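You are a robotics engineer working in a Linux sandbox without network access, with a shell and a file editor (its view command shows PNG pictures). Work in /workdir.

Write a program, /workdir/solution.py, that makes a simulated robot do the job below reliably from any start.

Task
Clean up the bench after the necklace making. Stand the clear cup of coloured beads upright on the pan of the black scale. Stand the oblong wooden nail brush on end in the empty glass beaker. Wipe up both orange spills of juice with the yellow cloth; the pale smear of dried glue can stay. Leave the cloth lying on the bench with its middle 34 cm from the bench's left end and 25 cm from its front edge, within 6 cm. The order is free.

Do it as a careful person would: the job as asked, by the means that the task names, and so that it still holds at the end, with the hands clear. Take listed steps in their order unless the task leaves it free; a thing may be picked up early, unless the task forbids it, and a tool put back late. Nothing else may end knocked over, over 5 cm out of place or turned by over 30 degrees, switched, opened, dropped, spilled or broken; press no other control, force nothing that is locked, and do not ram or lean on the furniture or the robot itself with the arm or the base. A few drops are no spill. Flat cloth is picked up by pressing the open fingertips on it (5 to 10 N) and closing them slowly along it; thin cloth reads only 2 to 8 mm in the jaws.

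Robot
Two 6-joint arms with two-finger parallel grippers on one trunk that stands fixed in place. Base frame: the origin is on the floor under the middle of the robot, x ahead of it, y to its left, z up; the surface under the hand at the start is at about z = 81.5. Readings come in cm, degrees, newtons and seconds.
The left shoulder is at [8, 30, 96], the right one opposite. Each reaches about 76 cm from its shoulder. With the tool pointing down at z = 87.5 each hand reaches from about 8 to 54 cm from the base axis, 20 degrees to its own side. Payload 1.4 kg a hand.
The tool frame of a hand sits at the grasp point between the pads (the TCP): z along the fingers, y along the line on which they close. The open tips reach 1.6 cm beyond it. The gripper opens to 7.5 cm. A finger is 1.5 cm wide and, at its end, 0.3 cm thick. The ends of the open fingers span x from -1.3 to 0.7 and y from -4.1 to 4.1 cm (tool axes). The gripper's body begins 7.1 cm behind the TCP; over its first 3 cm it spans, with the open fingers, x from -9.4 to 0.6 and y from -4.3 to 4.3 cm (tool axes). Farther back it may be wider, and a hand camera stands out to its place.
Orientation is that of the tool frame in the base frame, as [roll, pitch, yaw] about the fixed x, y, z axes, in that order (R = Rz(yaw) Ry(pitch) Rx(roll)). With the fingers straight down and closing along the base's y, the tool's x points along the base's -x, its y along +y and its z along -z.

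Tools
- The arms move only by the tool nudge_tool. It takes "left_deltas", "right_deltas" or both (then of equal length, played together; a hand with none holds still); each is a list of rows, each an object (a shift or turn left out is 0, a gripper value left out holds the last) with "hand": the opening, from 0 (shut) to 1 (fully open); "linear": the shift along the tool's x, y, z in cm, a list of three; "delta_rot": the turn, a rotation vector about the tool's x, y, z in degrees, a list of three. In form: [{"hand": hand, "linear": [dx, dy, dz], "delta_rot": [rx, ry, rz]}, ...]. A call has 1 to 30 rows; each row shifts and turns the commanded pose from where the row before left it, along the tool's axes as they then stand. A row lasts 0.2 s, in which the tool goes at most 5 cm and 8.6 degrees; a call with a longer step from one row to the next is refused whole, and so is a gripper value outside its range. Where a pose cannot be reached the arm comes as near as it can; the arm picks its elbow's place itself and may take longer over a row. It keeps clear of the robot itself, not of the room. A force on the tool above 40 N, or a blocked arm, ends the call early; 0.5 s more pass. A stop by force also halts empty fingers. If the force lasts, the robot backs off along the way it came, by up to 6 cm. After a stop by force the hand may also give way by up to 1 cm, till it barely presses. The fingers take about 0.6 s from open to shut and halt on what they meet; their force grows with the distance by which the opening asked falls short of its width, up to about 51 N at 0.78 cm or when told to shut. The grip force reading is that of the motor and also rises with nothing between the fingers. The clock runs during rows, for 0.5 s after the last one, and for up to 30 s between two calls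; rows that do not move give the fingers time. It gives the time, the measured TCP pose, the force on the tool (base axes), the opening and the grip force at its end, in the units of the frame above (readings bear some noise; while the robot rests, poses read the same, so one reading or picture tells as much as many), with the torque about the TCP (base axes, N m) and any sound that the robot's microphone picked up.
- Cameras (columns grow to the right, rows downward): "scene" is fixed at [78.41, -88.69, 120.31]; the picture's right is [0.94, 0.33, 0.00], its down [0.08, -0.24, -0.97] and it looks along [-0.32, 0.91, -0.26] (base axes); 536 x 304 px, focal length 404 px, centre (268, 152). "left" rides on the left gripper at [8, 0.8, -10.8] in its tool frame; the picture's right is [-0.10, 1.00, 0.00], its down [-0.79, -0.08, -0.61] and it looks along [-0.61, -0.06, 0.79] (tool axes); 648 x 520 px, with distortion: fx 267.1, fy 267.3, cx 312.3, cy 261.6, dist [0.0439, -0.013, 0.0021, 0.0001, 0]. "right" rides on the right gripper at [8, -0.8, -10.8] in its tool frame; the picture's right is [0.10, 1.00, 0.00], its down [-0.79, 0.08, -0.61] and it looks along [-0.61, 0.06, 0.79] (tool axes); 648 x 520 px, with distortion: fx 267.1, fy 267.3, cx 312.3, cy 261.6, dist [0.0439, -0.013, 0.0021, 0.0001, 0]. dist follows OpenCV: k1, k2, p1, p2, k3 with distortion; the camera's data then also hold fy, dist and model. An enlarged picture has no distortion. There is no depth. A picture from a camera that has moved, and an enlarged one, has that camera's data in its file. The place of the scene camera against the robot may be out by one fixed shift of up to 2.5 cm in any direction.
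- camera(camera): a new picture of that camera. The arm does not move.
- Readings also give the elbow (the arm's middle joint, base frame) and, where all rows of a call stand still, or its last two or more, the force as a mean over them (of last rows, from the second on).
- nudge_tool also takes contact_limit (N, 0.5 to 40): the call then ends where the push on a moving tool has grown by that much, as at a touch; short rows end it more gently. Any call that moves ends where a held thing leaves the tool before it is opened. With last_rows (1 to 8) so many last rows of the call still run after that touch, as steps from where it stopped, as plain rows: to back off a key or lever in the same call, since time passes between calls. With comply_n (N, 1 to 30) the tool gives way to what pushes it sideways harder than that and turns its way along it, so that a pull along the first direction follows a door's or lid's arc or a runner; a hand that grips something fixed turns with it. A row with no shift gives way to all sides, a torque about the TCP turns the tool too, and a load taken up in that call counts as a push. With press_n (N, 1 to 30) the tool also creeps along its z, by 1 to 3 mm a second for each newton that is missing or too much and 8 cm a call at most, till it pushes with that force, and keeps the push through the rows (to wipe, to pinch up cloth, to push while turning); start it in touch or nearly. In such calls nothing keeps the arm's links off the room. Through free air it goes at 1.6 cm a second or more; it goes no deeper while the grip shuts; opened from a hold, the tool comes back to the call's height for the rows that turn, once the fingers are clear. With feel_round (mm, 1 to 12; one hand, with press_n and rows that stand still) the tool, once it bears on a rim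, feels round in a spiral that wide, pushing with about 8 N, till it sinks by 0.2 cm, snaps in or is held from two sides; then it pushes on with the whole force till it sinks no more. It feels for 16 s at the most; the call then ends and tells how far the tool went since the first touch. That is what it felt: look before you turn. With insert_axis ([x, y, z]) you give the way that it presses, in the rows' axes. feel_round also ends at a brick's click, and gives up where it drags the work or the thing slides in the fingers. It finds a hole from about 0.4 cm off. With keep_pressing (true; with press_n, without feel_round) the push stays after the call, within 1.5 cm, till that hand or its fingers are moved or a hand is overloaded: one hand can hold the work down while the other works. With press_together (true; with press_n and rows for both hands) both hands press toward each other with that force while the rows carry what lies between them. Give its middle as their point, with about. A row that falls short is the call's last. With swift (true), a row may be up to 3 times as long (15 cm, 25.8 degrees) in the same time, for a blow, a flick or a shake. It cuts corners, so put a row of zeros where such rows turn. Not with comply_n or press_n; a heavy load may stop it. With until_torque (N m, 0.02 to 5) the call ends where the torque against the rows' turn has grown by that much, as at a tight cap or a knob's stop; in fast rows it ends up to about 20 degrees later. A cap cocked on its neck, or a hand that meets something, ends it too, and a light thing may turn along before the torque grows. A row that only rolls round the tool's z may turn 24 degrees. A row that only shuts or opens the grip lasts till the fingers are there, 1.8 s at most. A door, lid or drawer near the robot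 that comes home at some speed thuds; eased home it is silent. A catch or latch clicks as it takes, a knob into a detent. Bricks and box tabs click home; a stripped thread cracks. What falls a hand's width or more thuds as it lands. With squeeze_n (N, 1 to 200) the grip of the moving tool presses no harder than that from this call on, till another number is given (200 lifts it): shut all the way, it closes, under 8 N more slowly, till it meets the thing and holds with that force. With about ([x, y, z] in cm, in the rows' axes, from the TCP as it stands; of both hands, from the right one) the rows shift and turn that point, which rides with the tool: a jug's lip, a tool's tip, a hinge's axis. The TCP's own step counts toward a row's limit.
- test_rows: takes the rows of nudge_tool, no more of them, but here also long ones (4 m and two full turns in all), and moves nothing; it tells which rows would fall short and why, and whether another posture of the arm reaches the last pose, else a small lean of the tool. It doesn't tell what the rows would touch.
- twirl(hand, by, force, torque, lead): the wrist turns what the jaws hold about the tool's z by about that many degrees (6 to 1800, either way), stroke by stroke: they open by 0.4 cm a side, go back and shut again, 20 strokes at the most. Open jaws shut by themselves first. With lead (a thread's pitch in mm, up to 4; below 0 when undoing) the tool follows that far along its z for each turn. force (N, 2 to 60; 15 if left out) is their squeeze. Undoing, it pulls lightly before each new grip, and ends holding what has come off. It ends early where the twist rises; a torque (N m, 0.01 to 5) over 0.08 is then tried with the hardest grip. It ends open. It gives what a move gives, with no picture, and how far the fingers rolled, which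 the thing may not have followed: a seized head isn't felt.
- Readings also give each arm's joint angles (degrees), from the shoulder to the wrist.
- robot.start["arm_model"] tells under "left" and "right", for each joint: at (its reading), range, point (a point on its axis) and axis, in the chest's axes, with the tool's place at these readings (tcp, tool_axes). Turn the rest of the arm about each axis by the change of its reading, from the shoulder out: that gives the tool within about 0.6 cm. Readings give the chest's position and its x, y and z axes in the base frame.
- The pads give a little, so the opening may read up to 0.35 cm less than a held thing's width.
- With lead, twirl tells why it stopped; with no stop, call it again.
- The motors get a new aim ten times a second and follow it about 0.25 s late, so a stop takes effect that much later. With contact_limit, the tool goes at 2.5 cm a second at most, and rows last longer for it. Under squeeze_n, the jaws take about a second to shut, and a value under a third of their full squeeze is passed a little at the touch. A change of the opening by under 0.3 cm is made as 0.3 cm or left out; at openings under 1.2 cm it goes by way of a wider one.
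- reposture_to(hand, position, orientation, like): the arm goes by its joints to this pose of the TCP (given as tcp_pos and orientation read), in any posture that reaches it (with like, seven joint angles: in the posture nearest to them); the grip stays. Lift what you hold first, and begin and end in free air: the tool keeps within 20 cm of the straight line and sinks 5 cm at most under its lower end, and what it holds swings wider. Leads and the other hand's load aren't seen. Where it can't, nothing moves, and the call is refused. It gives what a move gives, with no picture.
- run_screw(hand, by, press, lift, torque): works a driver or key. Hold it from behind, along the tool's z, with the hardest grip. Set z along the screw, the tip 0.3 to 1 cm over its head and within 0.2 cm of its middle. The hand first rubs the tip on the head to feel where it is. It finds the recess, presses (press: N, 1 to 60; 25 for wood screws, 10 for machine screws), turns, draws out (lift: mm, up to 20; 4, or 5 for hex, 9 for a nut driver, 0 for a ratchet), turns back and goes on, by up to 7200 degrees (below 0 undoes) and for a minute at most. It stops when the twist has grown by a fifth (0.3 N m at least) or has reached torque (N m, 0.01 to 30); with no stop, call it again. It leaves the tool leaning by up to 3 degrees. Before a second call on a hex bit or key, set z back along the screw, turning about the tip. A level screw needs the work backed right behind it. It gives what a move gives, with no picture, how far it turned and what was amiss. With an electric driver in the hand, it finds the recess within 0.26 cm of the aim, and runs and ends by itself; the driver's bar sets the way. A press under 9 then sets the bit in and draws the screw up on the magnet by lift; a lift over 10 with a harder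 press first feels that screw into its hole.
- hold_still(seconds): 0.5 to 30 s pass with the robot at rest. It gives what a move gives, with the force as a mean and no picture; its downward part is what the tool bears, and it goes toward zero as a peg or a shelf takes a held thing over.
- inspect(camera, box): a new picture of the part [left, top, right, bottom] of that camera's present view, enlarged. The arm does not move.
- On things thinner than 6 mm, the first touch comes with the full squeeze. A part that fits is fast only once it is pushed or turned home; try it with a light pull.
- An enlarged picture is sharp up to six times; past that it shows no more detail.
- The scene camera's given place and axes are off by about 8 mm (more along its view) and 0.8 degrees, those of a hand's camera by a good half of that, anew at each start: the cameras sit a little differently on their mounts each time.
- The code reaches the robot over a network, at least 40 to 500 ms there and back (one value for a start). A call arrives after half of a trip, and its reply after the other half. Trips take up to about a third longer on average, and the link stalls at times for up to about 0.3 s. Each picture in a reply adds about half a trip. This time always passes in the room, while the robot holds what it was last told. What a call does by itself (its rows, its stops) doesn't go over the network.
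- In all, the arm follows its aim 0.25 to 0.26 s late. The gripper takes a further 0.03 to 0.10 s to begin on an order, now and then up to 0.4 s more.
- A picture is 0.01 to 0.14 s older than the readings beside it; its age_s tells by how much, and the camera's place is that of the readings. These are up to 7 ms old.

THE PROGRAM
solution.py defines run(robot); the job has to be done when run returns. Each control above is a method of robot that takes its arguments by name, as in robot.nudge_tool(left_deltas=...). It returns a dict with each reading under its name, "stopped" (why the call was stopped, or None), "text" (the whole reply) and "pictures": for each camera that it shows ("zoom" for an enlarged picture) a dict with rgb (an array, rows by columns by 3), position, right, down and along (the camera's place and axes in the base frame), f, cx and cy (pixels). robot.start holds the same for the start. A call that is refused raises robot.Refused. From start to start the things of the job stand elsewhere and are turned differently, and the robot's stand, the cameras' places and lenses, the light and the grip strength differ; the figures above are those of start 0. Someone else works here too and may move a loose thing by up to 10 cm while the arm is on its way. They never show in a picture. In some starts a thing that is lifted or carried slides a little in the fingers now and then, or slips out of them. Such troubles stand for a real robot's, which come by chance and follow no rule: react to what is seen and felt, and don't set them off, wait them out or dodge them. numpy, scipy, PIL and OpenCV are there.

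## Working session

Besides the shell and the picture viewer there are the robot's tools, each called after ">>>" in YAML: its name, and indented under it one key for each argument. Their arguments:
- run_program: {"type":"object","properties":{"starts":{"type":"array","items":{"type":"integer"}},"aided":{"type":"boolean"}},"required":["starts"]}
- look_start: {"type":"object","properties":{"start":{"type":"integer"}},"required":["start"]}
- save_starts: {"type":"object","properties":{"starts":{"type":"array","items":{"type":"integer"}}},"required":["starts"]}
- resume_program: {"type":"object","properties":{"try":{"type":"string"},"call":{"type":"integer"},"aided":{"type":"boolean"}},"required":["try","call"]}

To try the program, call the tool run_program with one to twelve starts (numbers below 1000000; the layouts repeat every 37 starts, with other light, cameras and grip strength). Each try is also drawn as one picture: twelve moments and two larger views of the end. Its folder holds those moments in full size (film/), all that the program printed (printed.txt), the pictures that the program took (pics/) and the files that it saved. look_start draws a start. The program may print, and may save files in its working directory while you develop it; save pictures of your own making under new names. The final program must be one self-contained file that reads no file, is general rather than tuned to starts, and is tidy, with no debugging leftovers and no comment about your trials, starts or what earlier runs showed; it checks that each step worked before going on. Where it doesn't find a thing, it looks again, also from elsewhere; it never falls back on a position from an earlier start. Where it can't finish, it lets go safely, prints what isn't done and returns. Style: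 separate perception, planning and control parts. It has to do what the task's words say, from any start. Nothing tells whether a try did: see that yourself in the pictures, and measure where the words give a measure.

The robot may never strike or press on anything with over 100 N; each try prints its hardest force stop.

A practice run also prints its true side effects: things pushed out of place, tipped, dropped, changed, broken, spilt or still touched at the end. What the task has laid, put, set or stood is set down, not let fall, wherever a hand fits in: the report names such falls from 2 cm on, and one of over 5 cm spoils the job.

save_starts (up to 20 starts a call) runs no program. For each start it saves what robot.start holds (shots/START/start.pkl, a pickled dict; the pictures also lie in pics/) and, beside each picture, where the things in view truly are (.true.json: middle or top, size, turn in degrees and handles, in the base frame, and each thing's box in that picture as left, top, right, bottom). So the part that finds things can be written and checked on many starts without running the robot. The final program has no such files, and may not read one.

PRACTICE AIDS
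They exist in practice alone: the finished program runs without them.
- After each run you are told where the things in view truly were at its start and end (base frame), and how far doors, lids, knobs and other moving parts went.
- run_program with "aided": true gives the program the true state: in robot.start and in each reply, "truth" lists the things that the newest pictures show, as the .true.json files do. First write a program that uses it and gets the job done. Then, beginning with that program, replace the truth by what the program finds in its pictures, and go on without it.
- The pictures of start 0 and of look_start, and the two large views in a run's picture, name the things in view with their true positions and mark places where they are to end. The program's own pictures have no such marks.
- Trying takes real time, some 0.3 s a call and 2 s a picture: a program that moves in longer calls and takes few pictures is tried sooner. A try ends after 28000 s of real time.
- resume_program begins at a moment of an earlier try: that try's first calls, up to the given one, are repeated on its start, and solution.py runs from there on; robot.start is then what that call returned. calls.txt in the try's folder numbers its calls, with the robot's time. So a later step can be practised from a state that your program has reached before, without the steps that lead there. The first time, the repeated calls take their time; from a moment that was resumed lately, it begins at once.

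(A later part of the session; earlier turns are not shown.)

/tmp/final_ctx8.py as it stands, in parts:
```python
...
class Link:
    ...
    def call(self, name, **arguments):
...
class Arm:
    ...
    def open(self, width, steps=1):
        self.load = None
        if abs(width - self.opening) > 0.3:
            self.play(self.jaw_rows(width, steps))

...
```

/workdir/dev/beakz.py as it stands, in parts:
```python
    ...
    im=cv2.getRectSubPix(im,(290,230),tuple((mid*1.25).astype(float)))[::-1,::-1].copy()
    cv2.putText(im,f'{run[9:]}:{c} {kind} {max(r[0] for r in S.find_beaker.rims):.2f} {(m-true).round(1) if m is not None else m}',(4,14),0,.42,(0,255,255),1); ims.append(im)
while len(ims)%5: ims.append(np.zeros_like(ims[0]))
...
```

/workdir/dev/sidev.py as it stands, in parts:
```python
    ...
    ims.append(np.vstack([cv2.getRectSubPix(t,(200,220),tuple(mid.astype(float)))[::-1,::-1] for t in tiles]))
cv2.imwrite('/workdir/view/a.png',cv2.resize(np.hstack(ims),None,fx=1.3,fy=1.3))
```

>>> run_program:
  starts: [20017,20056,20095,20134,20172,20210,20250,20290,20333,20375,20418,20460]

```text
start 20017: the program ran to its end; ended at 351 s after 173 calls; force stops 0; side effects: none; picture: runs/032_start20017/film.png
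truly, at the start (base frame, cm): bead cup middle [40.4, -26.8, 85.8], turned -80.0 degrees; kitchen scale pan top [61.8, -23.0, 83.3], turned -90.0 degrees; nail brush middle [46.6, 30.0, 83.2], turned -78.0 degrees; lab beaker middle [27.5, -17.4, 86.2], turned -173.0 degrees; cleaning cloth middle [56.2, 5.8, 81.6], its own corners [[43.9, 18.4, 81.6], [43.5, -5.5, 81.7], [67.7, -6.2, 81.6], [68.1, 17.7, 81.6]], 100% lying open; long workbench top [56.0, -45.0, 81.5], turned -90.0 degrees; index card middle [32.0, 27.0, 81.6], turned -90.0 degrees; rubber stamp middle [53.0, 30.0, 85.4], turned -90.0 degrees; battery tester middle [57.0, -60.0, 82.9], turned -98.0 degrees; plywood offcut middle [52.0, -34.0, 81.8], turned -40.0 degrees; ink pad middle [70.0, 26.0, 82.3], turned -90.0 degrees; battery tray middle [56.0, -74.0, 82.4], turned -90.0 degrees; kitchen scale tare button middle [51.4, -28.5, 83.4], slid to -0.0 (shut 0.0, open 0.2); rechargeable battery middle [56.0, -78.2, 82.6], turned 0.0 degrees; battery charger middle [66.0, -45.0, 82.9], turned -90.0 degrees; failed print middle [61.0, -83.0, 82.3], turned -90.0 degrees
truly, at the end (base frame, cm): bead cup middle [61.1, -22.8, 87.6], turned -112.0 degrees; kitchen scale pan top [61.8, -23.0, 83.3], turned -90.0 degrees; nail brush middle [27.7, -17.9, 86.6], turned 106.0 degrees; lab beaker middle [27.5, -17.4, 86.2], turned -172.0 degrees; cleaning cloth middle [47.3, 6.2, 82.6], its own corners [[42.4, 6.9, 83.5], [42.4, 5.7, 82.1], [43.1, -3.0, 81.6], [51.3, 14.7, 81.6]], 29% lying open; index card middle [32.0, 27.0, 81.6], turned -90.0 degrees; tester spring contact middle [52.1, -59.3, 84.1], slid to -0.0 (shut 0.0, open 0.4); plywood offcut middle [52.0, -34.0, 81.8], turned -40.0 degrees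; battery tester middle [57.0, -60.0, 82.9], turned -98.0 degrees; rubber stamp middle [53.0, 30.0, 85.4], turned -90.0 degrees; kitchen scale tare button middle [51.4, -28.5, 83.4], slid to -0.0 (shut 0.0, open 0.2); test key middle [59.2, -60.3, 84.4], slid to -0.0 (shut 0.0, open 0.2); rechargeable battery middle [56.0, -70.2, 82.6], turned 0.0 degrees
truly, parts that move: kitchen scale tare button slides from 0 (shut) to 2 (open) mm: -0 at the start, -0 to -0 on the way, -0 at the end; test key slides from 0 (shut) to 2 (open) mm: -0 at the start, -0 to -0 on the way, -0 at the end; left spring contact slides from 0 (shut) to 4 (open) mm: -0 at the start, -0 to -0 on the way, -0 at the end; right spring contact slides from 0 (shut) to 4 (open) mm: -0 at the start, -0 to -0 on the way, -0 at the end; charger switch turns from -12 (shut) to 12 (open) degrees: -12 at the start, -12 to -12 on the way, -12 at the end; tester spring contact slides from 0 (shut) to 4 (open) mm: -0 at the start, -0 to -0 on the way, -0 at the end
Planning anew: the brush has moved.

start 20056: the program ran to its end; ended at 385 s after 195 calls; force stops 0; side effects: none; picture: runs/032_start20056/film.png
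truly, at the start (base frame, cm): bead cup middle [42.8, -24.5, 85.8], turned 74.0 degrees; kitchen scale pan top [61.8, -33.0, 83.3], turned -90.0 degrees; nail brush middle [42.1, 18.2, 83.2], turned 96.0 degrees; lab beaker middle [24.5, -21.0, 86.2], turned -92.0 degrees; cleaning cloth middle [56.2, -4.2, 81.6], its own corners [[43.9, 8.4, 81.6], [43.5, -15.5, 81.7], [67.7, -16.2, 81.6], [68.1, 7.7, 81.6]], 100% lying open; index card middle [32.0, 17.0, 81.6], turned -90.0 degrees; rubber stamp middle [53.0, 20.0, 85.4], turned -90.0 degrees; kitchen scale tare button middle [51.4, -38.5, 83.4], slid to -0.0 (shut 0.0, open 0.2); plywood offcut middle [52.0, -44.0, 81.8], turned -40.0 degrees; kitchen scale middle [60.0, -33.0, 82.4], turned -90.0 degrees; ink pad middle [70.0, 16.0, 82.3], turned -90.0 degrees; left spring contact middle [61.1, -53.2, 84.1], slid to -0.0 (shut 0.0, open 0.4); right spring contact middle [61.1, -56.8, 84.1], slid to -0.0 (shut 0.0, open 0.4); battery charger middle [66.0, -55.0, 82.9], turned -90.0 degrees; plywood offcut middle [73.0, -22.0, 81.8], turned -110.0 degrees
truly, at the end (base frame, cm): bead cup middle [60.8, -32.8, 87.6], turned 45.0 degrees; kitchen scale pan top [61.8, -33.0, 83.3], turned -90.0 degrees; nail brush middle [24.6, -21.5, 86.6], turned -79.0 degrees; lab beaker middle [24.6, -20.8, 86.2], turned -93.0 degrees; cleaning cloth middle [45.6, -5.8, 82.5], its own corners [[42.6, -8.1, 82.0], [42.8, -12.4, 83.2], [49.8, -13.7, 81.6], [41.7, 5.5, 81.6]], 29% lying open; long workbench top [56.0, -55.0, 81.5], turned -90.0 degrees; plywood offcut middle [52.0, -44.0, 81.8], turned -40.0 degrees; kitchen scale tare button middle [51.4, -38.5, 83.4], slid to -0.0 (shut 0.0, open 0.2); index card middle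 [32.0, 17.0, 81.6], turned -90.0 degrees
truly, parts that move: kitchen scale tare button slides from 0 (shut) to 2 (open) mm: -0 at the start, -0 to -0 on the way, -0 at the end; left spring contact slides from 0 (shut) to 4 (open) mm: -0 at the start, -0 to -0 on the way, -0 at the end; right spring contact slides from 0 (shut) to 4 (open) mm: -0 at the start, -0 to -0 on the way, -0 at the end; charger switch turns from -12 (shut) to 12 (open) degrees: -12 at the start, -12 to -12 on the way, -12 at the end; tester spring contact slides from 0 (shut) to 4 (open) mm: -0 at the start, -0 to -0 on the way, -0 at the end; test key slides from 0 (shut) to 2 (open) mm: -0 at the start, -0 to -0 on the way, -0 at the end

start 20095: the program ran to its end; ended at 289 s after 156 calls; force stops 0; side effects: none; picture: runs/032_start20095/film.png
truly, at the start (base frame, cm): bead cup middle [40.3, -17.8, 85.8], turned 155.0 degrees; kitchen scale pan top [61.8, -23.0, 83.3], turned -90.0 degrees; nail brush middle [47.2, 31.1, 83.2], turned -90.0 degrees; lab beaker middle [23.3, -12.3, 86.2], turned 15.0 degrees; cleaning cloth middle [56.2, 5.8, 81.6], its own corners [[43.9, 18.4, 81.6], [43.5, -5.5, 81.7], [67.7, -6.2, 81.6], [68.1, 17.7, 81.6]], 100% lying open; long workbench top [56.0, -45.0, 81.5], turned -90.0 degrees; index card middle [32.0, 27.0, 81.6], turned -90.0 degrees; kitchen scale tare button middle [51.4, -28.5, 83.4], slid to -0.0 (shut 0.0, open 0.2); rubber stamp middle [53.0, 30.0, 85.4], turned -90.0 degrees; plywood offcut middle [52.0, -34.0, 81.8], turned -40.0 degrees; kitchen scale middle [60.0, -23.0, 82.4], turned -90.0 degrees; ink pad middle [70.0, 26.0, 82.3], turned -90.0 degrees; battery charger middle [66.0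, -45.0, 82.9], turned -90.0 degrees; charger switch middle [69.5, -47.7, 84.6], turned to -12.0 degrees (shut -12.0, open 12.0); battery tester middle [57.0, -60.0, 82.9], turned -98.0 degrees; test key middle [59.2, -60.3, 84.4], slid to -0.0 (shut 0.0, open 0.2)
truly, at the end (base frame, cm): bead cup middle [60.8, -22.5, 87.6], turned 123.0 degrees; kitchen scale pan top [61.8, -23.0, 83.3], turned -90.0 degrees; lab beaker middle [23.4, -12.3, 86.2], turned 14.0 degrees; cleaning cloth middle [45.5, 7.6, 82.4], its own corners [[42.9, 11.5, 83.6], [39.4, 2.8, 82.3], [50.1, 0.9, 81.6], [49.2, 16.4, 81.6]], 27% lying open; long workbench top [56.0, -45.0, 81.5], turned -90.0 degrees; index card middle [32.0, 27.0, 81.6], turned -90.0 degrees; tester spring contact middle [52.1, -59.3, 84.1], slid to -0.0 (shut 0.0, open 0.4); plywood offcut middle [52.0, -34.0, 81.8], turned -40.0 degrees; battery tester middle [57.0, -60.0, 82.9], turned -98.0 degrees; kitchen scale tare button middle [51.4, -28.5, 83.4], slid to -0.0 (shut 0.0, open 0.2); rubber stamp middle [53.0, 30.0, 85.4], turned -90.0 degrees; test key middle [59.2, -60.3, 84.4], slid to -0.0 (shut 0.0, open 0.2); rechargeable battery middle [56.0, -70.2, 82.6], turned 0.0 degrees
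truly, parts that move: kitchen scale tare button slides from 0 (shut) to 2 (open) mm: -0 at the start, -0 to -0 on the way, -0 at the end; charger switch turns from -12 (shut) to 12 (open) degrees: -12 at the start, -12 to -12 on the way, -12 at the end; test key slides from 0 (shut) to 2 (open) mm: -0 at the start, -0 to -0 on the way, -0 at the end; left spring contact slides from 0 (shut) to 4 (open) mm: -0 at the start, -0 to -0 on the way, -0 at the end; right spring contact slides from 0 (shut) to 4 (open) mm: -0 at the start, -0 to -0 on the way, -0 at the end; tester spring contact slides from 0 (shut) to 4 (open) mm: -0 at the start, -0 to -0 on the way, -0 at the end; tools drawer slides from 0 (shut) to 350 (open) mm: 0 at the start, 0 to 0 on the way, 0 at the end

start 20134: the program ran to its end; ended at 275 s after 151 calls; force stops 0; side effects: none; picture: runs/032_start20134/film.png
truly, at the start (base frame, cm): bead cup middle [42.4, -25.8, 85.8], turned -94.0 degrees; kitchen scale pan top [61.8, -23.0, 83.3], turned -90.0 degrees; nail brush middle [45.4, 30.4, 83.2], turned 86.0 degrees; lab beaker middle [28.8, -19.7, 86.2], turned 88.0 degrees; cleaning cloth middle [56.2, 5.8, 81.6], its own corners [[43.9, 18.4, 81.6], [43.5, -5.5, 81.7], [67.7, -6.2, 81.6], [68.1, 17.7, 81.6]], 100% lying open; index card middle [32.0, 27.0, 81.6], turned -90.0 degrees; rubber stamp middle [53.0, 30.0, 85.4], turned -90.0 degrees; kitchen scale tare button middle [51.4, -28.5, 83.4], slid to -0.0 (shut 0.0, open 0.2); plywood offcut middle [52.0, -34.0, 81.8], turned -40.0 degrees; ink pad middle [70.0, 26.0, 82.3], turned -90.0 degrees; kitchen scale middle [60.0, -23.0, 82.4], turned -90.0 degrees; tester spring contact middle [52.1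, -59.3, 84.1], slid to -0.0 (shut 0.0, open 0.4); battery tester middle [57.0, -60.0, 82.9], turned -98.0 degrees; test key middle [59.2, -60.3, 84.4], slid to -0.0 (shut 0.0, open 0.2)
truly, at the end (base frame, cm): bead cup middle [60.5, -22.8, 87.6], turned -114.0 degrees; kitchen scale pan top [61.8, -23.0, 83.3], turned -90.0 degrees; nail brush middle [28.9, -19.0, 86.6], turned -68.0 degrees; lab beaker middle [28.8, -19.6, 86.2], turned 87.0 degrees; cleaning cloth middle [45.4, 7.5, 82.4], its own corners [[41.4, 10.2, 81.6], [39.1, 7.1, 81.6], [47.5, -2.4, 81.6], [45.4, 19.6, 81.6]], 32% lying open; index card middle [32.0, 27.0, 81.6], turned -90.0 degrees; plywood offcut middle [52.0, -34.0, 81.8], turned -40.0 degrees; rubber stamp middle [53.0, 30.0, 85.4], turned -90.0 degrees; battery tester middle [57.0, -60.0, 82.9], turned -98.0 degrees; kitchen scale tare button middle [51.4, -28.5, 83.4], slid to -0.0 (shut 0.0, open 0.2); test key middle [59.2, -60.3, 84.4], slid to -0.0 (shut 0.0, open 0.2); rechargeable battery middle [56.0, -70.2, 82.6], turned 0.0 degrees
truly, parts that move: kitchen scale tare button slides from 0 (shut) to 2 (open) mm: -0 at the start, -0 to -0 on the way, -0 at the end; tester spring contact slides from 0 (shut) to 4 (open) mm: -0 at the start, -0 to -0 on the way, -0 at the end; test key slides from 0 (shut) to 2 (open) mm: -0 at the start, -0 to -0 on the way, -0 at the end; left spring contact slides from 0 (shut) to 4 (open) mm: -0 at the start, -0 to -0 on the way, -0 at the end; right spring contact slides from 0 (shut) to 4 (open) mm: -0 at the start, -0 to -0 on the way, -0 at the end; charger switch turns from -12 (shut) to 12 (open) degrees: -12 at the start, -12 to -12 on the way, -12 at the end

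start 20172: the program ran to its end; ended at 794 s after 465 calls; force stops 0; side effects: none; picture: runs/032_start20172/film.png
truly, at the start (base frame, cm): bead cup middle [39.7, -18.0, 85.8], turned 95.0 degrees; kitchen scale pan top [61.8, -23.0, 83.3], turned -90.0 degrees; nail brush middle [42.3, 32.7, 83.2], turned -151.0 degrees; lab beaker middle [27.6, -19.2, 86.2], turned -173.0 degrees; cleaning cloth middle [56.2, 5.8, 81.6], its own corners [[43.9, 18.4, 81.6], [43.5, -5.5, 81.7], [67.7, -6.2, 81.6], [68.1, 17.7, 81.6]], 100% lying open; index card middle [32.0, 27.0, 81.6], turned -90.0 degrees; kitchen scale tare button middle [51.4, -28.5, 83.4], slid to -0.0 (shut 0.0, open 0.2); rubber stamp middle [53.0, 30.0, 85.4], turned -90.0 degrees; plywood offcut middle [52.0, -34.0, 81.8], turned -40.0 degrees; kitchen scale middle [60.0, -23.0, 82.4], turned -90.0 degrees; ink pad middle [70.0, 26.0, 82.3], turned -90.0 degrees; battery charger middle [66.0, -45.0, 82.9], turned -90.0 degrees; battery tester middle [57.0, -60.0, 82.9], turned -98.0 degrees; test key middle [59.2, -60.3, 84.4], slid to -0.0 (shut 0.0, open 0.2); plywood offcut middle [73.0, -12.0, 81.8], turned -110.0 degrees; tools drawer middle [36.2, 8.0, 55.4], slid to 0.0 (shut 0.0, open 35.0)
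truly, at the end (base frame, cm): bead cup middle [60.3, -22.3, 87.6], turned 67.0 degrees; kitchen scale pan top [61.8, -23.0, 83.3], turned -90.0 degrees; nail brush middle [23.6, -5.4, 83.2], turned -155.0 degrees; lab beaker middle [27.6, -19.2, 86.2], turned -173.0 degrees; cleaning cloth middle [44.1, 8.8, 82.3], its own corners [[39.9, 10.6, 81.6], [38.9, 3.8, 82.8], [49.1, 3.6, 81.6], [45.4, 20.3, 81.6]], 29% lying open; index card middle [32.0, 27.0, 81.6], turned -90.0 degrees; plywood offcut middle [52.0, -34.0, 81.8], turned -40.0 degrees; battery tester middle [57.0, -60.0, 82.9], turned -98.0 degrees; kitchen scale tare button middle [51.4, -28.5, 83.4], slid to -0.0 (shut 0.0, open 0.2); test key middle [59.2, -60.3, 84.4], slid to -0.0 (shut 0.0, open 0.2); rubber stamp middle [53.0, 30.0, 85.4], turned -90.0 degrees; rechargeable battery middle [56.0, -70.2, 82.6], turned 0.0 degrees
truly, parts that move: kitchen scale tare button slides from 0 (shut) to 2 (open) mm: -0 at the start, -0 to -0 on the way, -0 at the end; test key slides from 0 (shut) to 2 (open) mm: -0 at the start, -0 to -0 on the way, -0 at the end; tools drawer slides from 0 (shut) to 350 (open) mm: 0 at the start, 0 to 0 on the way, 0 at the end; left spring contact slides from 0 (shut) to 4 (open) mm: -0 at the start, -0 to -0 on the way, -0 at the end; right spring contact slides from 0 (shut) to 4 (open) mm: -0 at the start, -0 to -0 on the way, -0 at the end; charger switch turns from -12 (shut) to 12 (open) degrees: -12 at the start, -12 to -12 on the way, -12 at the end; tester spring contact slides from 0 (shut) to 4 (open) mm: -0 at the start, -0 to -0 on the way, -0 at the end
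Looking again: the brush does not sit in the hand as it should.
Looking again: the left arm stopped: stopped in row 17 (left hand): the held thing left the tool; the commanded pose is now the measured one.
Looking again: the brush is out of sight.
Looking again: the brush is out of sight.
Looking again: no brush found.
Looking again: the brush is out of sight.
Looking again: the brush is out of sight.
Looking again: the brush is out of sight.
Looking again: the brush is out of sight.
Not done: the brush is not in the beaker.

start 20210: the program ran to its end; ended at 429 s after 197 calls; force stops 0; side effects: none; picture: runs/032_start20210/film.png
truly, at the start (base frame, cm): bead cup middle [42.2, -24.5, 85.8], turned -161.0 degrees; kitchen scale pan top [61.8, -23.0, 83.3], turned -90.0 degrees; nail brush middle [42.4, 31.2, 83.2], turned -160.0 degrees; lab beaker middle [30.8, -19.7, 86.2], turned -118.0 degrees; cleaning cloth middle [56.2, 5.8, 81.6], its own corners [[43.9, 18.4, 81.6], [43.5, -5.5, 81.7], [67.7, -6.2, 81.6], [68.1, 17.7, 81.6]], 100% lying open; index card middle [32.0, 27.0, 81.6], turned -90.0 degrees; rubber stamp middle [53.0, 30.0, 85.4], turned -90.0 degrees; kitchen scale tare button middle [51.4, -28.5, 83.4], slid to -0.0 (shut 0.0, open 0.2); plywood offcut middle [52.0, -34.0, 81.8], turned -40.0 degrees; ink pad middle [70.0, 26.0, 82.3], turned -90.0 degrees; kitchen scale middle [60.0, -23.0, 82.4], turned -90.0 degrees; tester spring contact middle [52.1, -59.3, 84.1], slid to -0.0 (shut 0.0, open 0.4); battery charger middle [66.0, -45.0, 82.9], turned -90.0 degrees; battery tester middle [57.0, -60.0, 82.9], turned -98.0 degrees; test key middle [59.2, -60.3, 84.4], slid to -0.0 (shut 0.0, open 0.2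)
truly, at the end (base frame, cm): bead cup middle [59.9, -22.8, 87.6], turned 170.0 degrees; kitchen scale pan top [61.8, -23.0, 83.3], turned -90.0 degrees; nail brush middle [30.6, -19.5, 86.6], turned -59.0 degrees; lab beaker middle [30.7, -19.7, 86.2], turned -118.0 degrees; cleaning cloth middle [43.1, 6.2, 82.4], its own corners [[41.9, 7.0, 83.3], [39.8, 13.6, 82.1], [35.8, 0.0, 81.6], [50.5, 11.1, 81.6]], 28% lying open; index card middle [32.0, 27.0, 81.6], turned -90.0 degrees; plywood offcut middle [52.0, -34.0, 81.8], turned -40.0 degrees; battery tester middle [57.0, -60.0, 82.9], turned -98.0 degrees; kitchen scale tare button middle [51.4, -28.5, 83.4], slid to -0.0 (shut 0.0, open 0.2); test key middle [59.2, -60.3, 84.4], slid to -0.0 (shut 0.0, open 0.2); rubber stamp middle [53.0, 30.0, 85.4], turned -90.0 degrees; rechargeable battery middle [56.0, -70.2, 82.6], turned 0.0 degrees
truly, parts that move: kitchen scale tare button slides from 0 (shut) to 2 (open) mm: -0 at the start, -0 to -0 on the way, -0 at the end; tester spring contact slides from 0 (shut) to 4 (open) mm: -0 at the start, -0 to -0 on the way, -0 at the end; test key slides from 0 (shut) to 2 (open) mm: -0 at the start, -0 to -0 on the way, -0 at the end; right spring contact slides from 0 (shut) to 4 (open) mm: -0 at the start, -0 to -0 on the way, -0 at the end; left spring contact slides from 0 (shut) to 4 (open) mm: -0 at the start, -0 to -0 on the way, -0 at the end; charger switch turns from -12 (shut) to 12 (open) degrees: -12 at the start, -12 to -12 on the way, -12 at the end

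start 20250: the program ran to its end; ended at 361 s after 164 calls; force stops 0; side effects: none; picture: runs/032_start20250/film.png
truly, at the start (base frame, cm): bead cup middle [30.4, -12.2, 85.8], turned -99.0 degrees; kitchen scale pan top [61.8, -23.0, 83.3], turned -90.0 degrees; nail brush middle [43.3, 23.8, 83.2], turned 5.0 degrees; lab beaker middle [32.5, -21.4, 86.2], turned 0.0 degrees; cleaning cloth middle [56.2, 5.8, 81.6], its own corners [[43.9, 18.4, 81.6], [43.5, -5.5, 81.7], [67.7, -6.2, 81.6], [68.1, 17.7, 81.6]], 100% lying open; long workbench top [56.0, -45.0, 81.5], turned -90.0 degrees; index card middle [32.0, 27.0, 81.6], turned -90.0 degrees; kitchen scale tare button middle [51.4, -28.5, 83.4], slid to -0.0 (shut 0.0, open 0.2); rubber stamp middle [53.0, 30.0, 85.4], turned -90.0 degrees; plywood offcut middle [52.0, -34.0, 81.8], turned -40.0 degrees; kitchen scale middle [60.0, -23.0, 82.4], turned -90.0 degrees; ink pad middle [70.0, 26.0, 82.3], turned -90.0 degrees; battery charger middle [66.0, -45.0, 82.9], turned -90.0 degrees; charger switch middle [69.5, -47.7, 84.6], turned to -12.0 degrees (shut -12.0, open 12.0); battery tester middle [57.0, -60.0, 82.9], turned -98.0 degrees; test key middle [59.2, -60.3, 84.4], slid to -0.0 (shut 0.0, open 0.2)
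truly, at the end (base frame, cm): bead cup middle [58.9, -23.5, 87.6], turned -107.0 degrees; kitchen scale pan top [61.8, -23.0, 83.3], turned -90.0 degrees; nail brush middle [32.5, -20.7, 86.6], turned 113.0 degrees; lab beaker middle [32.6, -21.3, 86.2], turned 0.0 degrees; cleaning cloth middle [45.4, 6.9, 82.4], its own corners [[41.0, 7.1, 81.6], [40.4, 3.2, 81.6], [48.4, -2.5, 81.6], [45.1, 18.3, 81.6]], 33% lying open; long workbench top [56.0, -45.0, 81.5], turned -90.0 degrees; index card middle [32.0, 27.0, 81.6], turned -90.0 degrees; plywood offcut middle [52.0, -34.0, 81.8], turned -40.0 degrees; battery tester middle [57.0, -60.0, 82.9], turned -98.0 degrees; kitchen scale tare button middle [51.4, -28.5, 83.4], slid to -0.0 (shut 0.0, open 0.2); rubber stamp middle [53.0, 30.0, 85.4], turned -90.0 degrees; test key middle [59.2, -60.3, 84.4], slid to -0.0 (shut 0.0, open 0.2); rechargeable battery middle [56.0, -70.2, 82.6], turned 0.0 degrees
truly, parts that move: kitchen scale tare button slides from 0 (shut) to 2 (open) mm: -0 at the start, -0 to -0 on the way, -0 at the end; charger switch turns from -12 (shut) to 12 (open) degrees: -12 at the start, -12 to -12 on the way, -12 at the end; test key slides from 0 (shut) to 2 (open) mm: -0 at the start, -0 to -0 on the way, -0 at the end; tester spring contact slides from 0 (shut) to 4 (open) mm: -0 at the start, -0 to -0 on the way, -0 at the end; right spring contact slides from 0 (shut) to 4 (open) mm: -0 at the start, -0 to -0 on the way, -0 at the end; left spring contact slides from 0 (shut) to 4 (open) mm: -0 at the start, -0 to -0 on the way, -0 at the end; tools drawer slides from 0 (shut) to 350 (open) mm: 0 at the start, 0 to 0 on the way, 0 at the end

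start 20290: the program ran to its end; ended at 449 s after 188 calls; force stops 0; side effects: none; picture: runs/032_start20290/film.png
truly, at the start (base frame, cm): bead cup middle [42.8, -34.0, 85.8], turned 88.0 degrees; kitchen scale pan top [61.8, -33.0, 83.3], turned -90.0 degrees; nail brush middle [41.7, 22.1, 83.2], turned 10.0 degrees; lab beaker middle [31.6, -20.5, 86.2], turned 88.0 degrees; cleaning cloth middle [56.2, -4.2, 81.6], its own corners [[43.9, 8.4, 81.6], [43.5, -15.5, 81.7], [67.7, -16.2, 81.6], [68.1, 7.7, 81.6]], 100% lying open; long workbench top [56.0, -55.0, 81.5], turned -90.0 degrees; index card middle [32.0, 17.0, 81.6], turned -90.0 degrees; rubber stamp middle [53.0, 20.0, 85.4], turned -90.0 degrees; plywood offcut middle [52.0, -44.0, 81.8], turned -40.0 degrees; kitchen scale tare button middle [51.4, -38.5, 83.4], slid to -0.0 (shut 0.0, open 0.2); ink pad middle [70.0, 16.0, 82.3], turned -90.0 degrees; battery tester middle [57.0, -70.0, 82.9], turned -98.0 degrees; battery tray middle [56.0, -84.0, 82.4], turned -90.0 degrees; battery charger middle [66.0, -55.0, 82.9], turned -90.0 degrees; rechargeable battery middle [56.0, -88.2, 82.6], turned 0.0 degrees; kitchen scale middle [60.0, -33.0, 82.4], turned -90.0 degrees
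truly, at the end (base frame, cm): bead cup middle [60.9, -32.8, 87.6], turned 56.0 degrees; kitchen scale pan top [61.8, -33.0, 83.3], turned -90.0 degrees; nail brush middle [32.2, -20.4, 86.6], turned -62.0 degrees; lab beaker middle [31.8, -20.4, 86.2], turned 88.0 degrees; cleaning cloth middle [46.7, -3.7, 82.6], its own corners [[42.1, -5.8, 83.2], [42.0, -5.8, 82.0], [50.6, -12.6, 81.6], [43.3, 7.9, 81.6]], 29% lying open; long workbench top [56.0, -55.0, 81.5], turned -90.0 degrees; plywood offcut middle [52.0, -44.0, 81.8], turned -40.0 degrees; kitchen scale tare button middle [51.4, -38.5, 83.4], slid to -0.0 (shut 0.0, open 0.2); tester spring contact middle [52.1, -69.3, 84.1], slid to -0.0 (shut 0.0, open 0.4); index card middle [32.0, 17.0, 81.6], turned -90.0 degrees; battery tester middle [57.0, -70.0, 82.9], turned -98.0 degrees
truly, parts that move: kitchen scale tare button slides from 0 (shut) to 2 (open) mm: -0 at the start, -0 to -0 on the way, -0 at the end; left spring contact slides from 0 (shut) to 4 (open) mm: -0 at the start, -0 to -0 on the way, -0 at the end; right spring contact slides from 0 (shut) to 4 (open) mm: -0 at the start, -0 to -0 on the way, -0 at the end; charger switch turns from -12 (shut) to 12 (open) degrees: -12 at the start, -12 to -12 on the way, -12 at the end; tester spring contact slides from 0 (shut) to 4 (open) mm: -0 at the start, -0 to -0 on the way, -0 at the end; test key slides from 0 (shut) to 2 (open) mm: -0 at the start, -0 to -0 on the way, -0 at the end

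start 20333: the program ran to its end; ended at 259 s after 145 calls; force stops 0; side effects: none; picture: runs/032_start20333/film.png
truly, at the start (base frame, cm): bead cup middle [41.1, -28.8, 85.8], turned 163.0 degrees; kitchen scale pan top [61.8, -33.0, 83.3], turned -90.0 degrees; nail brush middle [44.8, 17.8, 83.2], turned -78.0 degrees; lab beaker middle [27.9, -21.5, 86.2], turned -25.0 degrees; cleaning cloth middle [56.2, -4.2, 81.6], its own corners [[43.9, 8.4, 81.6], [43.5, -15.5, 81.7], [67.7, -16.2, 81.6], [68.1, 7.7, 81.6]], 100% lying open; long workbench top [56.0, -55.0, 81.5], turned -90.0 degrees; index card middle [32.0, 17.0, 81.6], turned -90.0 degrees; rubber stamp middle [53.0, 20.0, 85.4], turned -90.0 degrees; plywood offcut middle [52.0, -44.0, 81.8], turned -40.0 degrees; ink pad middle [70.0, 16.0, 82.3], turned -90.0 degrees; kitchen scale tare button middle [51.4, -38.5, 83.4], slid to -0.0 (shut 0.0, open 0.2); battery tester middle [57.0, -70.0, 82.9], turned -98.0 degrees; left spring contact middle [61.1, -53.2, 84.1], slid to -0.0 (shut 0.0, open 0.4); battery tray middle [56.0, -84.0, 82.4], turned -90.0 degrees; battery charger middle [66.0, -55.0, 82.9], turned -90.0 degrees; kitchen scale middle [60.0, -33.0, 82.4], turned -90.0 degrees
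truly, at the end (base frame, cm): bead cup middle [59.9, -32.7, 87.6], turned 133.0 degrees; kitchen scale pan top [61.8, -33.0, 83.3], turned -90.0 degrees; nail brush middle [28.0, -20.7, 86.6], turned -41.0 degrees; lab beaker middle [28.0, -21.3, 86.2], turned -24.0 degrees; cleaning cloth middle [45.5, -3.8, 82.3], its own corners [[41.7, 1.9, 81.6], [39.9, -2.0, 81.9], [43.0, -16.1, 81.6], [54.1, 4.0, 81.6]], 41% lying open; long workbench top [56.0, -55.0, 81.5], turned -90.0 degrees; plywood offcut middle [52.0, -44.0, 81.8], turned -40.0 degrees; kitchen scale tare button middle [51.4, -38.5, 83.4], slid to -0.0 (shut 0.0, open 0.2); index card middle [32.0, 17.0, 81.6], turned -90.0 degrees; left spring contact middle [61.1, -53.2, 84.1], slid to -0.0 (shut 0.0, open 0.4)
truly, parts that move: kitchen scale tare button slides from 0 (shut) to 2 (open) mm: -0 at the start, -0 to -0 on the way, -0 at the end; left spring contact slides from 0 (shut) to 4 (open) mm: -0 at the start, -0 to -0 on the way, -0 at the end; right spring contact slides from 0 (shut) to 4 (open) mm: -0 at the start, -0 to -0 on the way, -0 at the end; charger switch turns from -12 (shut) to 12 (open) degrees: -12 at the start, -12 to -12 on the way, -12 at the end; tester spring contact slides from 0 (shut) to 4 (open) mm: -0 at the start, -0 to -0 on the way, -0 at the end; test key slides from 0 (shut) to 2 (open) mm: -0 at the start, -0 to -0 on the way, -0 at the end

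start 20375: the program ran to its end; ended at 276 s after 151 calls; force stops 0; side effects: none; picture: runs/032_start20375/film.png
truly, at the start (base frame, cm): bead cup middle [37.0, -9.5, 85.8], turned 144.0 degrees; kitchen scale pan top [61.8, -23.0, 83.3], turned -90.0 degrees; nail brush middle [46.0, 25.8, 83.2], turned -125.0 degrees; lab beaker middle [26.1, -13.2, 86.2], turned -99.0 degrees; cleaning cloth middle [56.2, 5.8, 81.6], its own corners [[43.9, 18.4, 81.6], [43.5, -5.5, 81.7], [67.7, -6.2, 81.6], [68.1, 17.7, 81.6]], 100% lying open; long workbench top [56.0, -45.0, 81.5], turned -90.0 degrees; index card middle [32.0, 27.0, 81.6], turned -90.0 degrees; kitchen scale tare button middle [51.4, -28.5, 83.4], slid to -0.0 (shut 0.0, open 0.2); rubber stamp middle [53.0, 30.0, 85.4], turned -90.0 degrees; plywood offcut middle [52.0, -34.0, 81.8], turned -40.0 degrees; kitchen scale middle [60.0, -23.0, 82.4], turned -90.0 degrees; ink pad middle [70.0, 26.0, 82.3], turned -90.0 degrees; battery charger middle [66.0, -45.0, 82.9], turned -90.0 degrees; battery tester middle [57.0, -60.0, 82.9], turned -98.0 degrees; test key middle [59.2, -60.3, 84.4], slid to -0.0 (shut 0.0, open 0.2); plywood offcut middle [73.0, -12.0, 81.8], turned -110.0 degrees
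truly, at the end (base frame, cm): bead cup middle [61.0, -22.5, 87.6], turned 90.0 degrees; kitchen scale pan top [61.8, -23.0, 83.3], turned -90.0 degrees; nail brush middle [26.5, -12.8, 86.6], turned -76.0 degrees; lab beaker middle [26.3, -13.3, 86.2], turned -100.0 degrees; long workbench top [56.0, -45.0, 81.5], turned -90.0 degrees; index card middle [32.0, 27.0, 81.6], turned -90.0 degrees; plywood offcut middle [52.0, -34.0, 81.8], turned -40.0 degrees; battery tester middle [57.0, -60.0, 82.9], turned -98.0 degrees; kitchen scale tare button middle [51.4, -28.5, 83.4], slid to -0.0 (shut 0.0, open 0.2); rubber stamp middle [53.0, 30.0, 85.4], turned -90.0 degrees; test key middle [59.2, -60.3, 84.4], slid to -0.0 (shut 0.0, open 0.2); rechargeable battery middle [56.0, -70.2, 82.6], turned 0.0 degrees
truly, parts that move: kitchen scale tare button slides from 0 (shut) to 2 (open) mm: -0 at the start, -0 to -0 on the way, -0 at the end; test key slides from 0 (shut) to 2 (open) mm: -0 at the start, -0 to -0 on the way, -0 at the end; left spring contact slides from 0 (shut) to 4 (open) mm: -0 at the start, -0 to -0 on the way, -0 at the end; right spring contact slides from 0 (shut) to 4 (open) mm: -0 at the start, -0 to -0 on the way, -0 at the end; charger switch turns from -12 (shut) to 12 (open) degrees: -12 at the start, -12 to -12 on the way, -12 at the end; tester spring contact slides from 0 (shut) to 4 (open) mm: -0 at the start, -0 to -0 on the way, -0 at the end; tools drawer slides from 0 (shut) to 350 (open) mm: 0 at the start, 0 to 0 on the way, 0 at the end

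start 20418: the program ran to its end; ended at 274 s after 144 calls; force stops 0; side effects: none; picture: runs/032_start20418/film.png
truly, at the start (base frame, cm): bead cup middle [41.5, -23.0, 85.8], turned 53.0 degrees; kitchen scale pan top [61.8, -23.0, 83.3], turned -90.0 degrees; nail brush middle [42.7, 26.7, 83.2], turned 68.0 degrees; lab beaker middle [27.2, -16.8, 86.2], turned -85.0 degrees; cleaning cloth middle [56.2, 5.8, 81.6], its own corners [[43.9, 18.4, 81.6], [43.5, -5.5, 81.7], [67.7, -6.2, 81.6], [68.1, 17.7, 81.6]], 100% lying open; long workbench top [56.0, -45.0, 81.5], turned -90.0 degrees; index card middle [32.0, 27.0, 81.6], turned -90.0 degrees; rubber stamp middle [53.0, 30.0, 85.4], turned -90.0 degrees; kitchen scale tare button middle [51.4, -28.5, 83.4], slid to -0.0 (shut 0.0, open 0.2); plywood offcut middle [52.0, -34.0, 81.8], turned -40.0 degrees; ink pad middle [70.0, 26.0, 82.3], turned -90.0 degrees; kitchen scale middle [60.0, -23.0, 82.4], turned -90.0 degrees; battery charger middle [66.0, -45.0, 82.9], turned -90.0 degrees; battery tester middle [57.0, -60.0, 82.9], turned -98.0 degrees; test key middle [59.2, -60.3, 84.4], slid to -0.0 (shut 0.0, open 0.2); charger switch middle [69.5, -47.7, 84.6], turned to -12.0 degrees (shut -12.0, open 12.0)
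truly, at the end (base frame, cm): bead cup middle [60.9, -22.9, 87.6], turned 22.0 degrees; kitchen scale pan top [61.8, -23.0, 83.3], turned -90.0 degrees; nail brush middle [27.4, -16.3, 86.6], turned 117.0 degrees; lab beaker middle [27.3, -16.7, 86.2], turned -86.0 degrees; cleaning cloth middle [44.9, 8.0, 82.3], its own corners [[40.6, 10.5, 81.6], [38.7, 7.4, 82.3], [48.3, -1.3, 81.6], [45.7, 20.8, 81.6]], 34% lying open; long workbench top [56.0, -45.0, 81.5], turned -90.0 degrees; index card middle [32.0, 27.0, 81.6], turned -90.0 degrees; plywood offcut middle [52.0, -34.0, 81.8], turned -40.0 degrees; rubber stamp middle [53.0, 30.0, 85.4], turned -90.0 degrees; battery tester middle [57.0, -60.0, 82.9], turned -98.0 degrees; kitchen scale tare button middle [51.4, -28.5, 83.4], slid to -0.0 (shut 0.0, open 0.2); test key middle [59.2, -60.3, 84.4], slid to -0.0 (shut 0.0, open 0.2); rechargeable battery middle [56.0, -70.2, 82.6], turned 0.0 degrees
truly, parts that move: kitchen scale tare button slides from 0 (shut) to 2 (open) mm: -0 at the start, -0 to -0 on the way, -0 at the end; test key slides from 0 (shut) to 2 (open) mm: -0 at the start, -0 to -0 on the way, -0 at the end; charger switch turns from -12 (shut) to 12 (open) degrees: -12 at the start, -12 to -12 on the way, -12 at the end; tester spring contact slides from 0 (shut) to 4 (open) mm: -0 at the start, -0 to -0 on the way, -0 at the end; left spring contact slides from 0 (shut) to 4 (open) mm: -0 at the start, -0 to -0 on the way, -0 at the end; right spring contact slides from 0 (shut) to 4 (open) mm: -0 at the start, -0 to -0 on the way, -0 at the end

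start 20460: the program ran to its end; ended at 712 s after 392 calls; force stops 0; side effects: beaker was pushed out of place; picture: runs/032_start20460/film.png
truly, at the start (base frame, cm): bead cup middle [40.5, -41.3, 85.8], turned -88.0 degrees; kitchen scale pan top [61.8, -38.0, 83.3], turned -90.0 degrees; nail brush middle [44.6, 19.9, 83.2], turned 94.0 degrees; lab beaker middle [33.0, -24.6, 86.2], turned 29.0 degrees; cleaning cloth middle [56.2, -9.2, 81.6], its own corners [[43.9, 3.4, 81.6], [43.5, -20.5, 81.7], [67.7, -21.2, 81.6], [68.1, 2.7, 81.6]], 100% lying open; long workbench top [56.0, -60.0, 81.5], turned -90.0 degrees; kitchen scale tare button middle [51.4, -43.5, 83.4], slid to -0.0 (shut 0.0, open 0.2); rubber stamp middle [53.0, 15.0, 85.4], turned -90.0 degrees; index card middle [32.0, 12.0, 81.6], turned -90.0 degrees; kitchen scale middle [60.0, -38.0, 82.4], turned -90.0 degrees; plywood offcut middle [52.0, -49.0, 81.8], turned -40.0 degrees; plywood offcut middle [73.0, -27.0, 81.8], turned -110.0 degrees; ink pad middle [70.0, 11.0, 82.3], turned -90.0 degrees; left spring contact middle [61.1, -58.2, 84.1], slid to -0.0 (shut 0.0, open 0.4); tools drawer middle [36.2, -7.0, 55.4], slid to 0.0 (shut 0.0, open 35.0); battery charger middle [66.0, -60.0, 82.9], turned -90.0 degrees
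truly, at the end (base frame, cm): bead cup middle [60.7, -37.6, 87.6], turned -112.0 degrees; kitchen scale pan top [61.8, -38.0, 83.3], turned -90.0 degrees; nail brush middle [30.6, -23.8, 86.6], turned 123.0 degrees; lab beaker middle [31.0, -24.7, 86.2], turned -3.0 degrees; cleaning cloth middle [46.9, -8.7, 82.4], its own corners [[40.1, -6.9, 81.8], [39.0, -8.2, 81.8], [48.9, -18.2, 81.6], [51.7, -3.7, 81.6]], 31% lying open; long workbench top [56.0, -60.0, 81.5], turned -90.0 degrees; kitchen scale tare button middle [51.4, -43.5, 83.4], slid to -0.0 (shut 0.0, open 0.2); plywood offcut middle [52.0, -49.0, 81.8], turned -40.0 degrees
truly, parts that move: kitchen scale tare button slides from 0 (shut) to 2 (open) mm: -0 at the start, -0 to -0 on the way, -0 at the end; left spring contact slides from 0 (shut) to 4 (open) mm: -0 at the start, -0 to -0 on the way, -0 at the end; tools drawer slides from 0 (shut) to 350 (open) mm: 0 at the start, 0 to 0 on the way, 0 at the end; charger switch turns from -12 (shut) to 12 (open) degrees: -12 at the start, -12 to -12 on the way, -12 at the end; right spring contact slides from 0 (shut) to 4 (open) mm: -0 at the start, -0 to -0 on the way, -0 at the end; tester spring contact slides from 0 (shut) to 4 (open) mm: -0 at the start, -0 to -0 on the way, -0 at the end; test key slides from 0 (shut) to 2 (open) mm: -0 at the start, -0 to -0 on the way, -0 at the end
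Looking again: the left arm stopped: stopped in row 12 (left hand): the held thing left the tool; the commanded pose is now the measured one.
Looking again: something holds the left hand back.
Looking again: the left arm stopped: stopped in row 7 (left hand): the arm was blocked; the commanded pose is now the measured one.
```

```bash
cd /workdir
ls runs/032_start20172 runs/032_start20172/pics | head -30; ls runs/032_start20172/pics | wc -l; grep camera runs/032_start20172/calls.txt | awk '{printf "%s(%ds) ",$1,$2}'; echo; grep camera runs/032_start20460/calls.txt | awk '{printf "%s(%ds) ",$1,$2}'; cat runs/032_start20172/pics/$(ls runs/032_start20172/pics | grep json | sed -n 30p)
```

```text
runs/032_start20172:
calls.txt
film
film.png
pics
printed.txt
solution.py

runs/032_start20172/pics:
000_left.json
000_left.png
000_right.json
000_right.png
000_scene.json
000_scene.png
007_left.json
007_left.png
009_left.json
009_left.png
011_left.json
011_left.png
014_left.json
014_left.png
016_left.json
016_left.png
019_left.json
019_left.png
021_left.json
021_left.png
024_left.json
368
5(10s) 7(12s) 9(15s) 11(17s) 13(20s) 15(22s) 17(25s) 19(27s) 21(31s) 23(33s) 25(35s) 27(38s) 29(40s) 31(43s) 33(45s) 35(48s) 39(62s) 42(65s) 51(85s) 55(93s) 60(106s) 63(110s) 71(129s) 75(139s) 77(142s) 81(149s) 84(158s) 92(176s) 94(178s) 96(181s) 98(183s) 100(185s) 102(188s) 104(190s) 106(193s) 109(197s) 111(199s) 113(202s) 115(204s) 117(207s) 119(209s) 121(212s) 123(214s) 127(229s) 131(239s) 133(241s) 135(244s) 137(246s) 139(248s) 141(251s) 143(253s) 145(256s) 147(259s) 149(261s) 151(263s) 153(266s) 155(268s) 157(271s) 159(273s) 161(276s) 166(291s) 171(302s) 173(305s) 175(307s) 177(310s) 179(312s) 181(315s) 183(317s) 185(320s) 188(324s) 190(327s) 192(329s) 194(331s) 196(334s) 198(336s) 200(339s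) 202(341s) 205(350s) 207(352s) 209(355s) 211(357s) 213(359s) 215(362s) 217(364s) 219(367s) 222(371s) 224(374s) 226(376s) 228(378s) 230(381s) 232(383s) 234(386s) 236(388s) 241(405s) 245(414s) 247(417s) 249(419s) 251(422s) 253(424s) 255(427s) 257(429s) 259(432s) 261(434s) 263(437s) 265(439s) 267(441s) 269(443s) 271(446s) 273(448s) 275(451s) 279(465s) 284(476s) 286(479s) 288(481s) 290(483s) 292(486s) 294(488s) 296(491s) 298(494s) 301(498s) 303(500s) 305(503s) 307(505s) 309(507s) 311(510s) 313(512s) 315(515s) 320(530s) 325(542s) 327(545s) 329(547s) 331(549s) 333(552s) 335(554s) 337(557s) 339(560s) 342(564s) 344(566s) 346(569s) 348(571s) 350(573s) 352(576s) 354(578s) 356(581s) 361(598s) 365(608s) 367(610s) 369(613s) 371(615s) 373(617s) 375(620s) 377(622s) 379(625s) 381(628s) 383(630s) 385(632s) 387(635s) 389(637s) 391(640s) 393(642s) 395(645s) 398(657s) 401(666s) 406(674s) 429(744s) 433(752s) 435(754s) 437(757s) 439(759s) 441(761s) 443(764s) 445(766s) 447(769s) 450(773s) 452(776s) 454(778s) 456(781s) 458(783s) 460(786s) 462(788s) 464(791s) 
5(10s) 7(12s) 9(14s) 11(16s) 13(18s) 15(21s) 17(23s) 19(25s) 21(28s) 23(30s) 25(33s) 27(35s) 29(37s) 31(39s) 33(41s) 35(44s) 39(56s) 42(60s) 49(76s) 53(83s) 58(93s) 60(96s) 67(106s) 75(121s) 77(123s) 79(125s) 81(128s) 83(130s) 85(132s) 87(134s) 89(137s) 92(141s) 94(143s) 96(145s) 98(147s) 100(149s) 102(151s) 104(153s) 106(156s) 111(172s) 116(178s) 121(185s) 124(193s) 127(197s) 146(241s) 148(243s) 150(245s) 152(247s) 154(249s) 156(251s) 158(253s) 160(256s) 163(260s) 165(262s) 167(264s) 169(266s) 171(268s) 173(271s) 175(273s) 177(275s) 182(290s) 184(293s) 189(300s) 191(307s) 194(311s) 211(355s) 213(357s) 215(359s) 217(362s) 219(364s) 221(366s) 223(368s) 225(371s) 227(373s) 229(375s) 231(378s) 233(380s) 235(382s) 237(384s) 239(386s) 241(389s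) 246(404s) 248(406s) 253(413s) 255(420s) 258(424s) 266(438s) 269(448s) 271(450s) 273(453s) 281(478s) 286(487s) 306(553s) 310(563s) 315(570s) 334(631s) 336(633s) 340(639s) 354(664s) 356(666s) 360(674s) 362(676s) 364(678s) 366(680s) 368(682s) 370(685s) 372(687s) 374(689s) 377(693s) 379(695s) 381(698s) 383(700s) 385(702s) 387(704s) 389(706s) 391(709s) {"position": [31.18, -2.54, 102.15], "right": [0.9817, 0.1806, 0.0598], "down": [-0.044, -0.0904, 0.9949], "along": [0.1852, -0.9794, -0.0808], "f": 267.1, "cx": 312.3, "cy": 261.6, "fy": 267.3, "dist": [0.0439, -0.013, 0.0021, 0.0001, 0], "model": "radial", "age_s": 0.034}
```

View /workdir/runs/032_start20460/film.png

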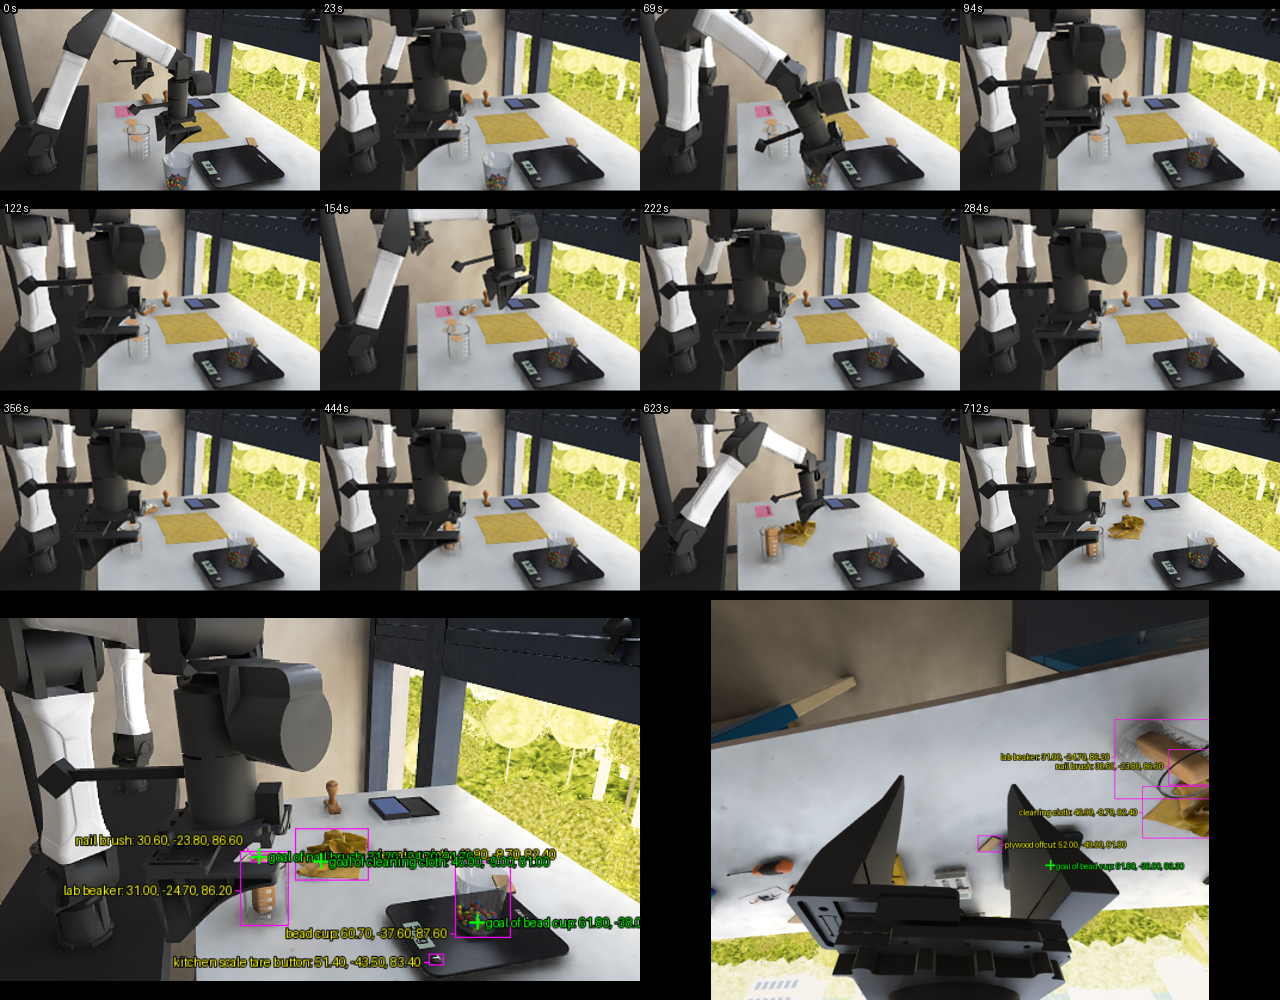

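```bash
cd /workdir && cat > dev/pp.py <<'E'
"""pp.py cols scale RUN:call,call.. : the pictures of a run without recorder, by call number -> view/a.png"""
import sys,glob,cv2,numpy as np
cols,sc=int(sys.argv[1]),float(sys.argv[2]); ims=[]
for a in sys.argv[3:]:
    run,cs=a.split(':'); calls=[int(l.split()[0]) for l in open(f'/workdir/runs/{run}/calls.txt') if 'camera' in l]
    files=[f for f in sorted(glob.glob(f'/workdir/runs/{run}/pics/*.png')) if '/000_' not in f]; assert len(files)==len(calls),(len(files),len(calls))
    for c in cs.split(','):
        im=cv2.resize(cv2.imread(files[calls.index(int(c))])[::-1,::-1].copy(),None,fx=sc,fy=sc,interpolation=cv2.INTER_AREA)
        cv2.putText(im,f'{run[9:]}:{c}',(4,14),0,.5,(0,0,255),1); ims.append(im)
while len(ims)%cols: ims.append(np.zeros_like(ims[0]))
cv2.imwrite('/workdir/view/a.png',np.vstack([np.hstack(ims[i:i+cols]) for i in range(0,len(ims),cols)]))
E
python3 dev/pp.py 4 0.62 032_start20460:67,111,116,121,124,127,182,189,191,194,246,253,255,258,266; sed -n '127,146p;194,211p;258,266p' runs/032_start20460/calls.txt | awk '{printf "%s(%s) ",$1,$2}'
```

```text
127(197.3) 128(199.8) 129(201.2) 130(202.4) 131(203.6) 132(205.7) 133(207.7) 134(209.3) 135(210.9) 136(214.4) 137(221.6) 138(223.0) 139(225.2) 140(227.3) 141(230.3) 142(232.5) 143(237.9) 144(239.7) 145(241.1) 146(241.2) 194(311.7) 195(314.3) 196(315.6) 197(317.0) 198(318.1) 199(320.1) 200(322.6) 201(324.8) 202(331.4) 203(336.7) 204(338.1) 205(340.4) 206(343.0) 207(345.9) 208(348.1) 209(353.7) 210(355.5) 211(355.6) 258(424.9) 259(427.1) 260(428.5) 261(430.5) 262(431.7) 263(433.4) 264(434.6) 265(438.0) 266(438.0) 
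```

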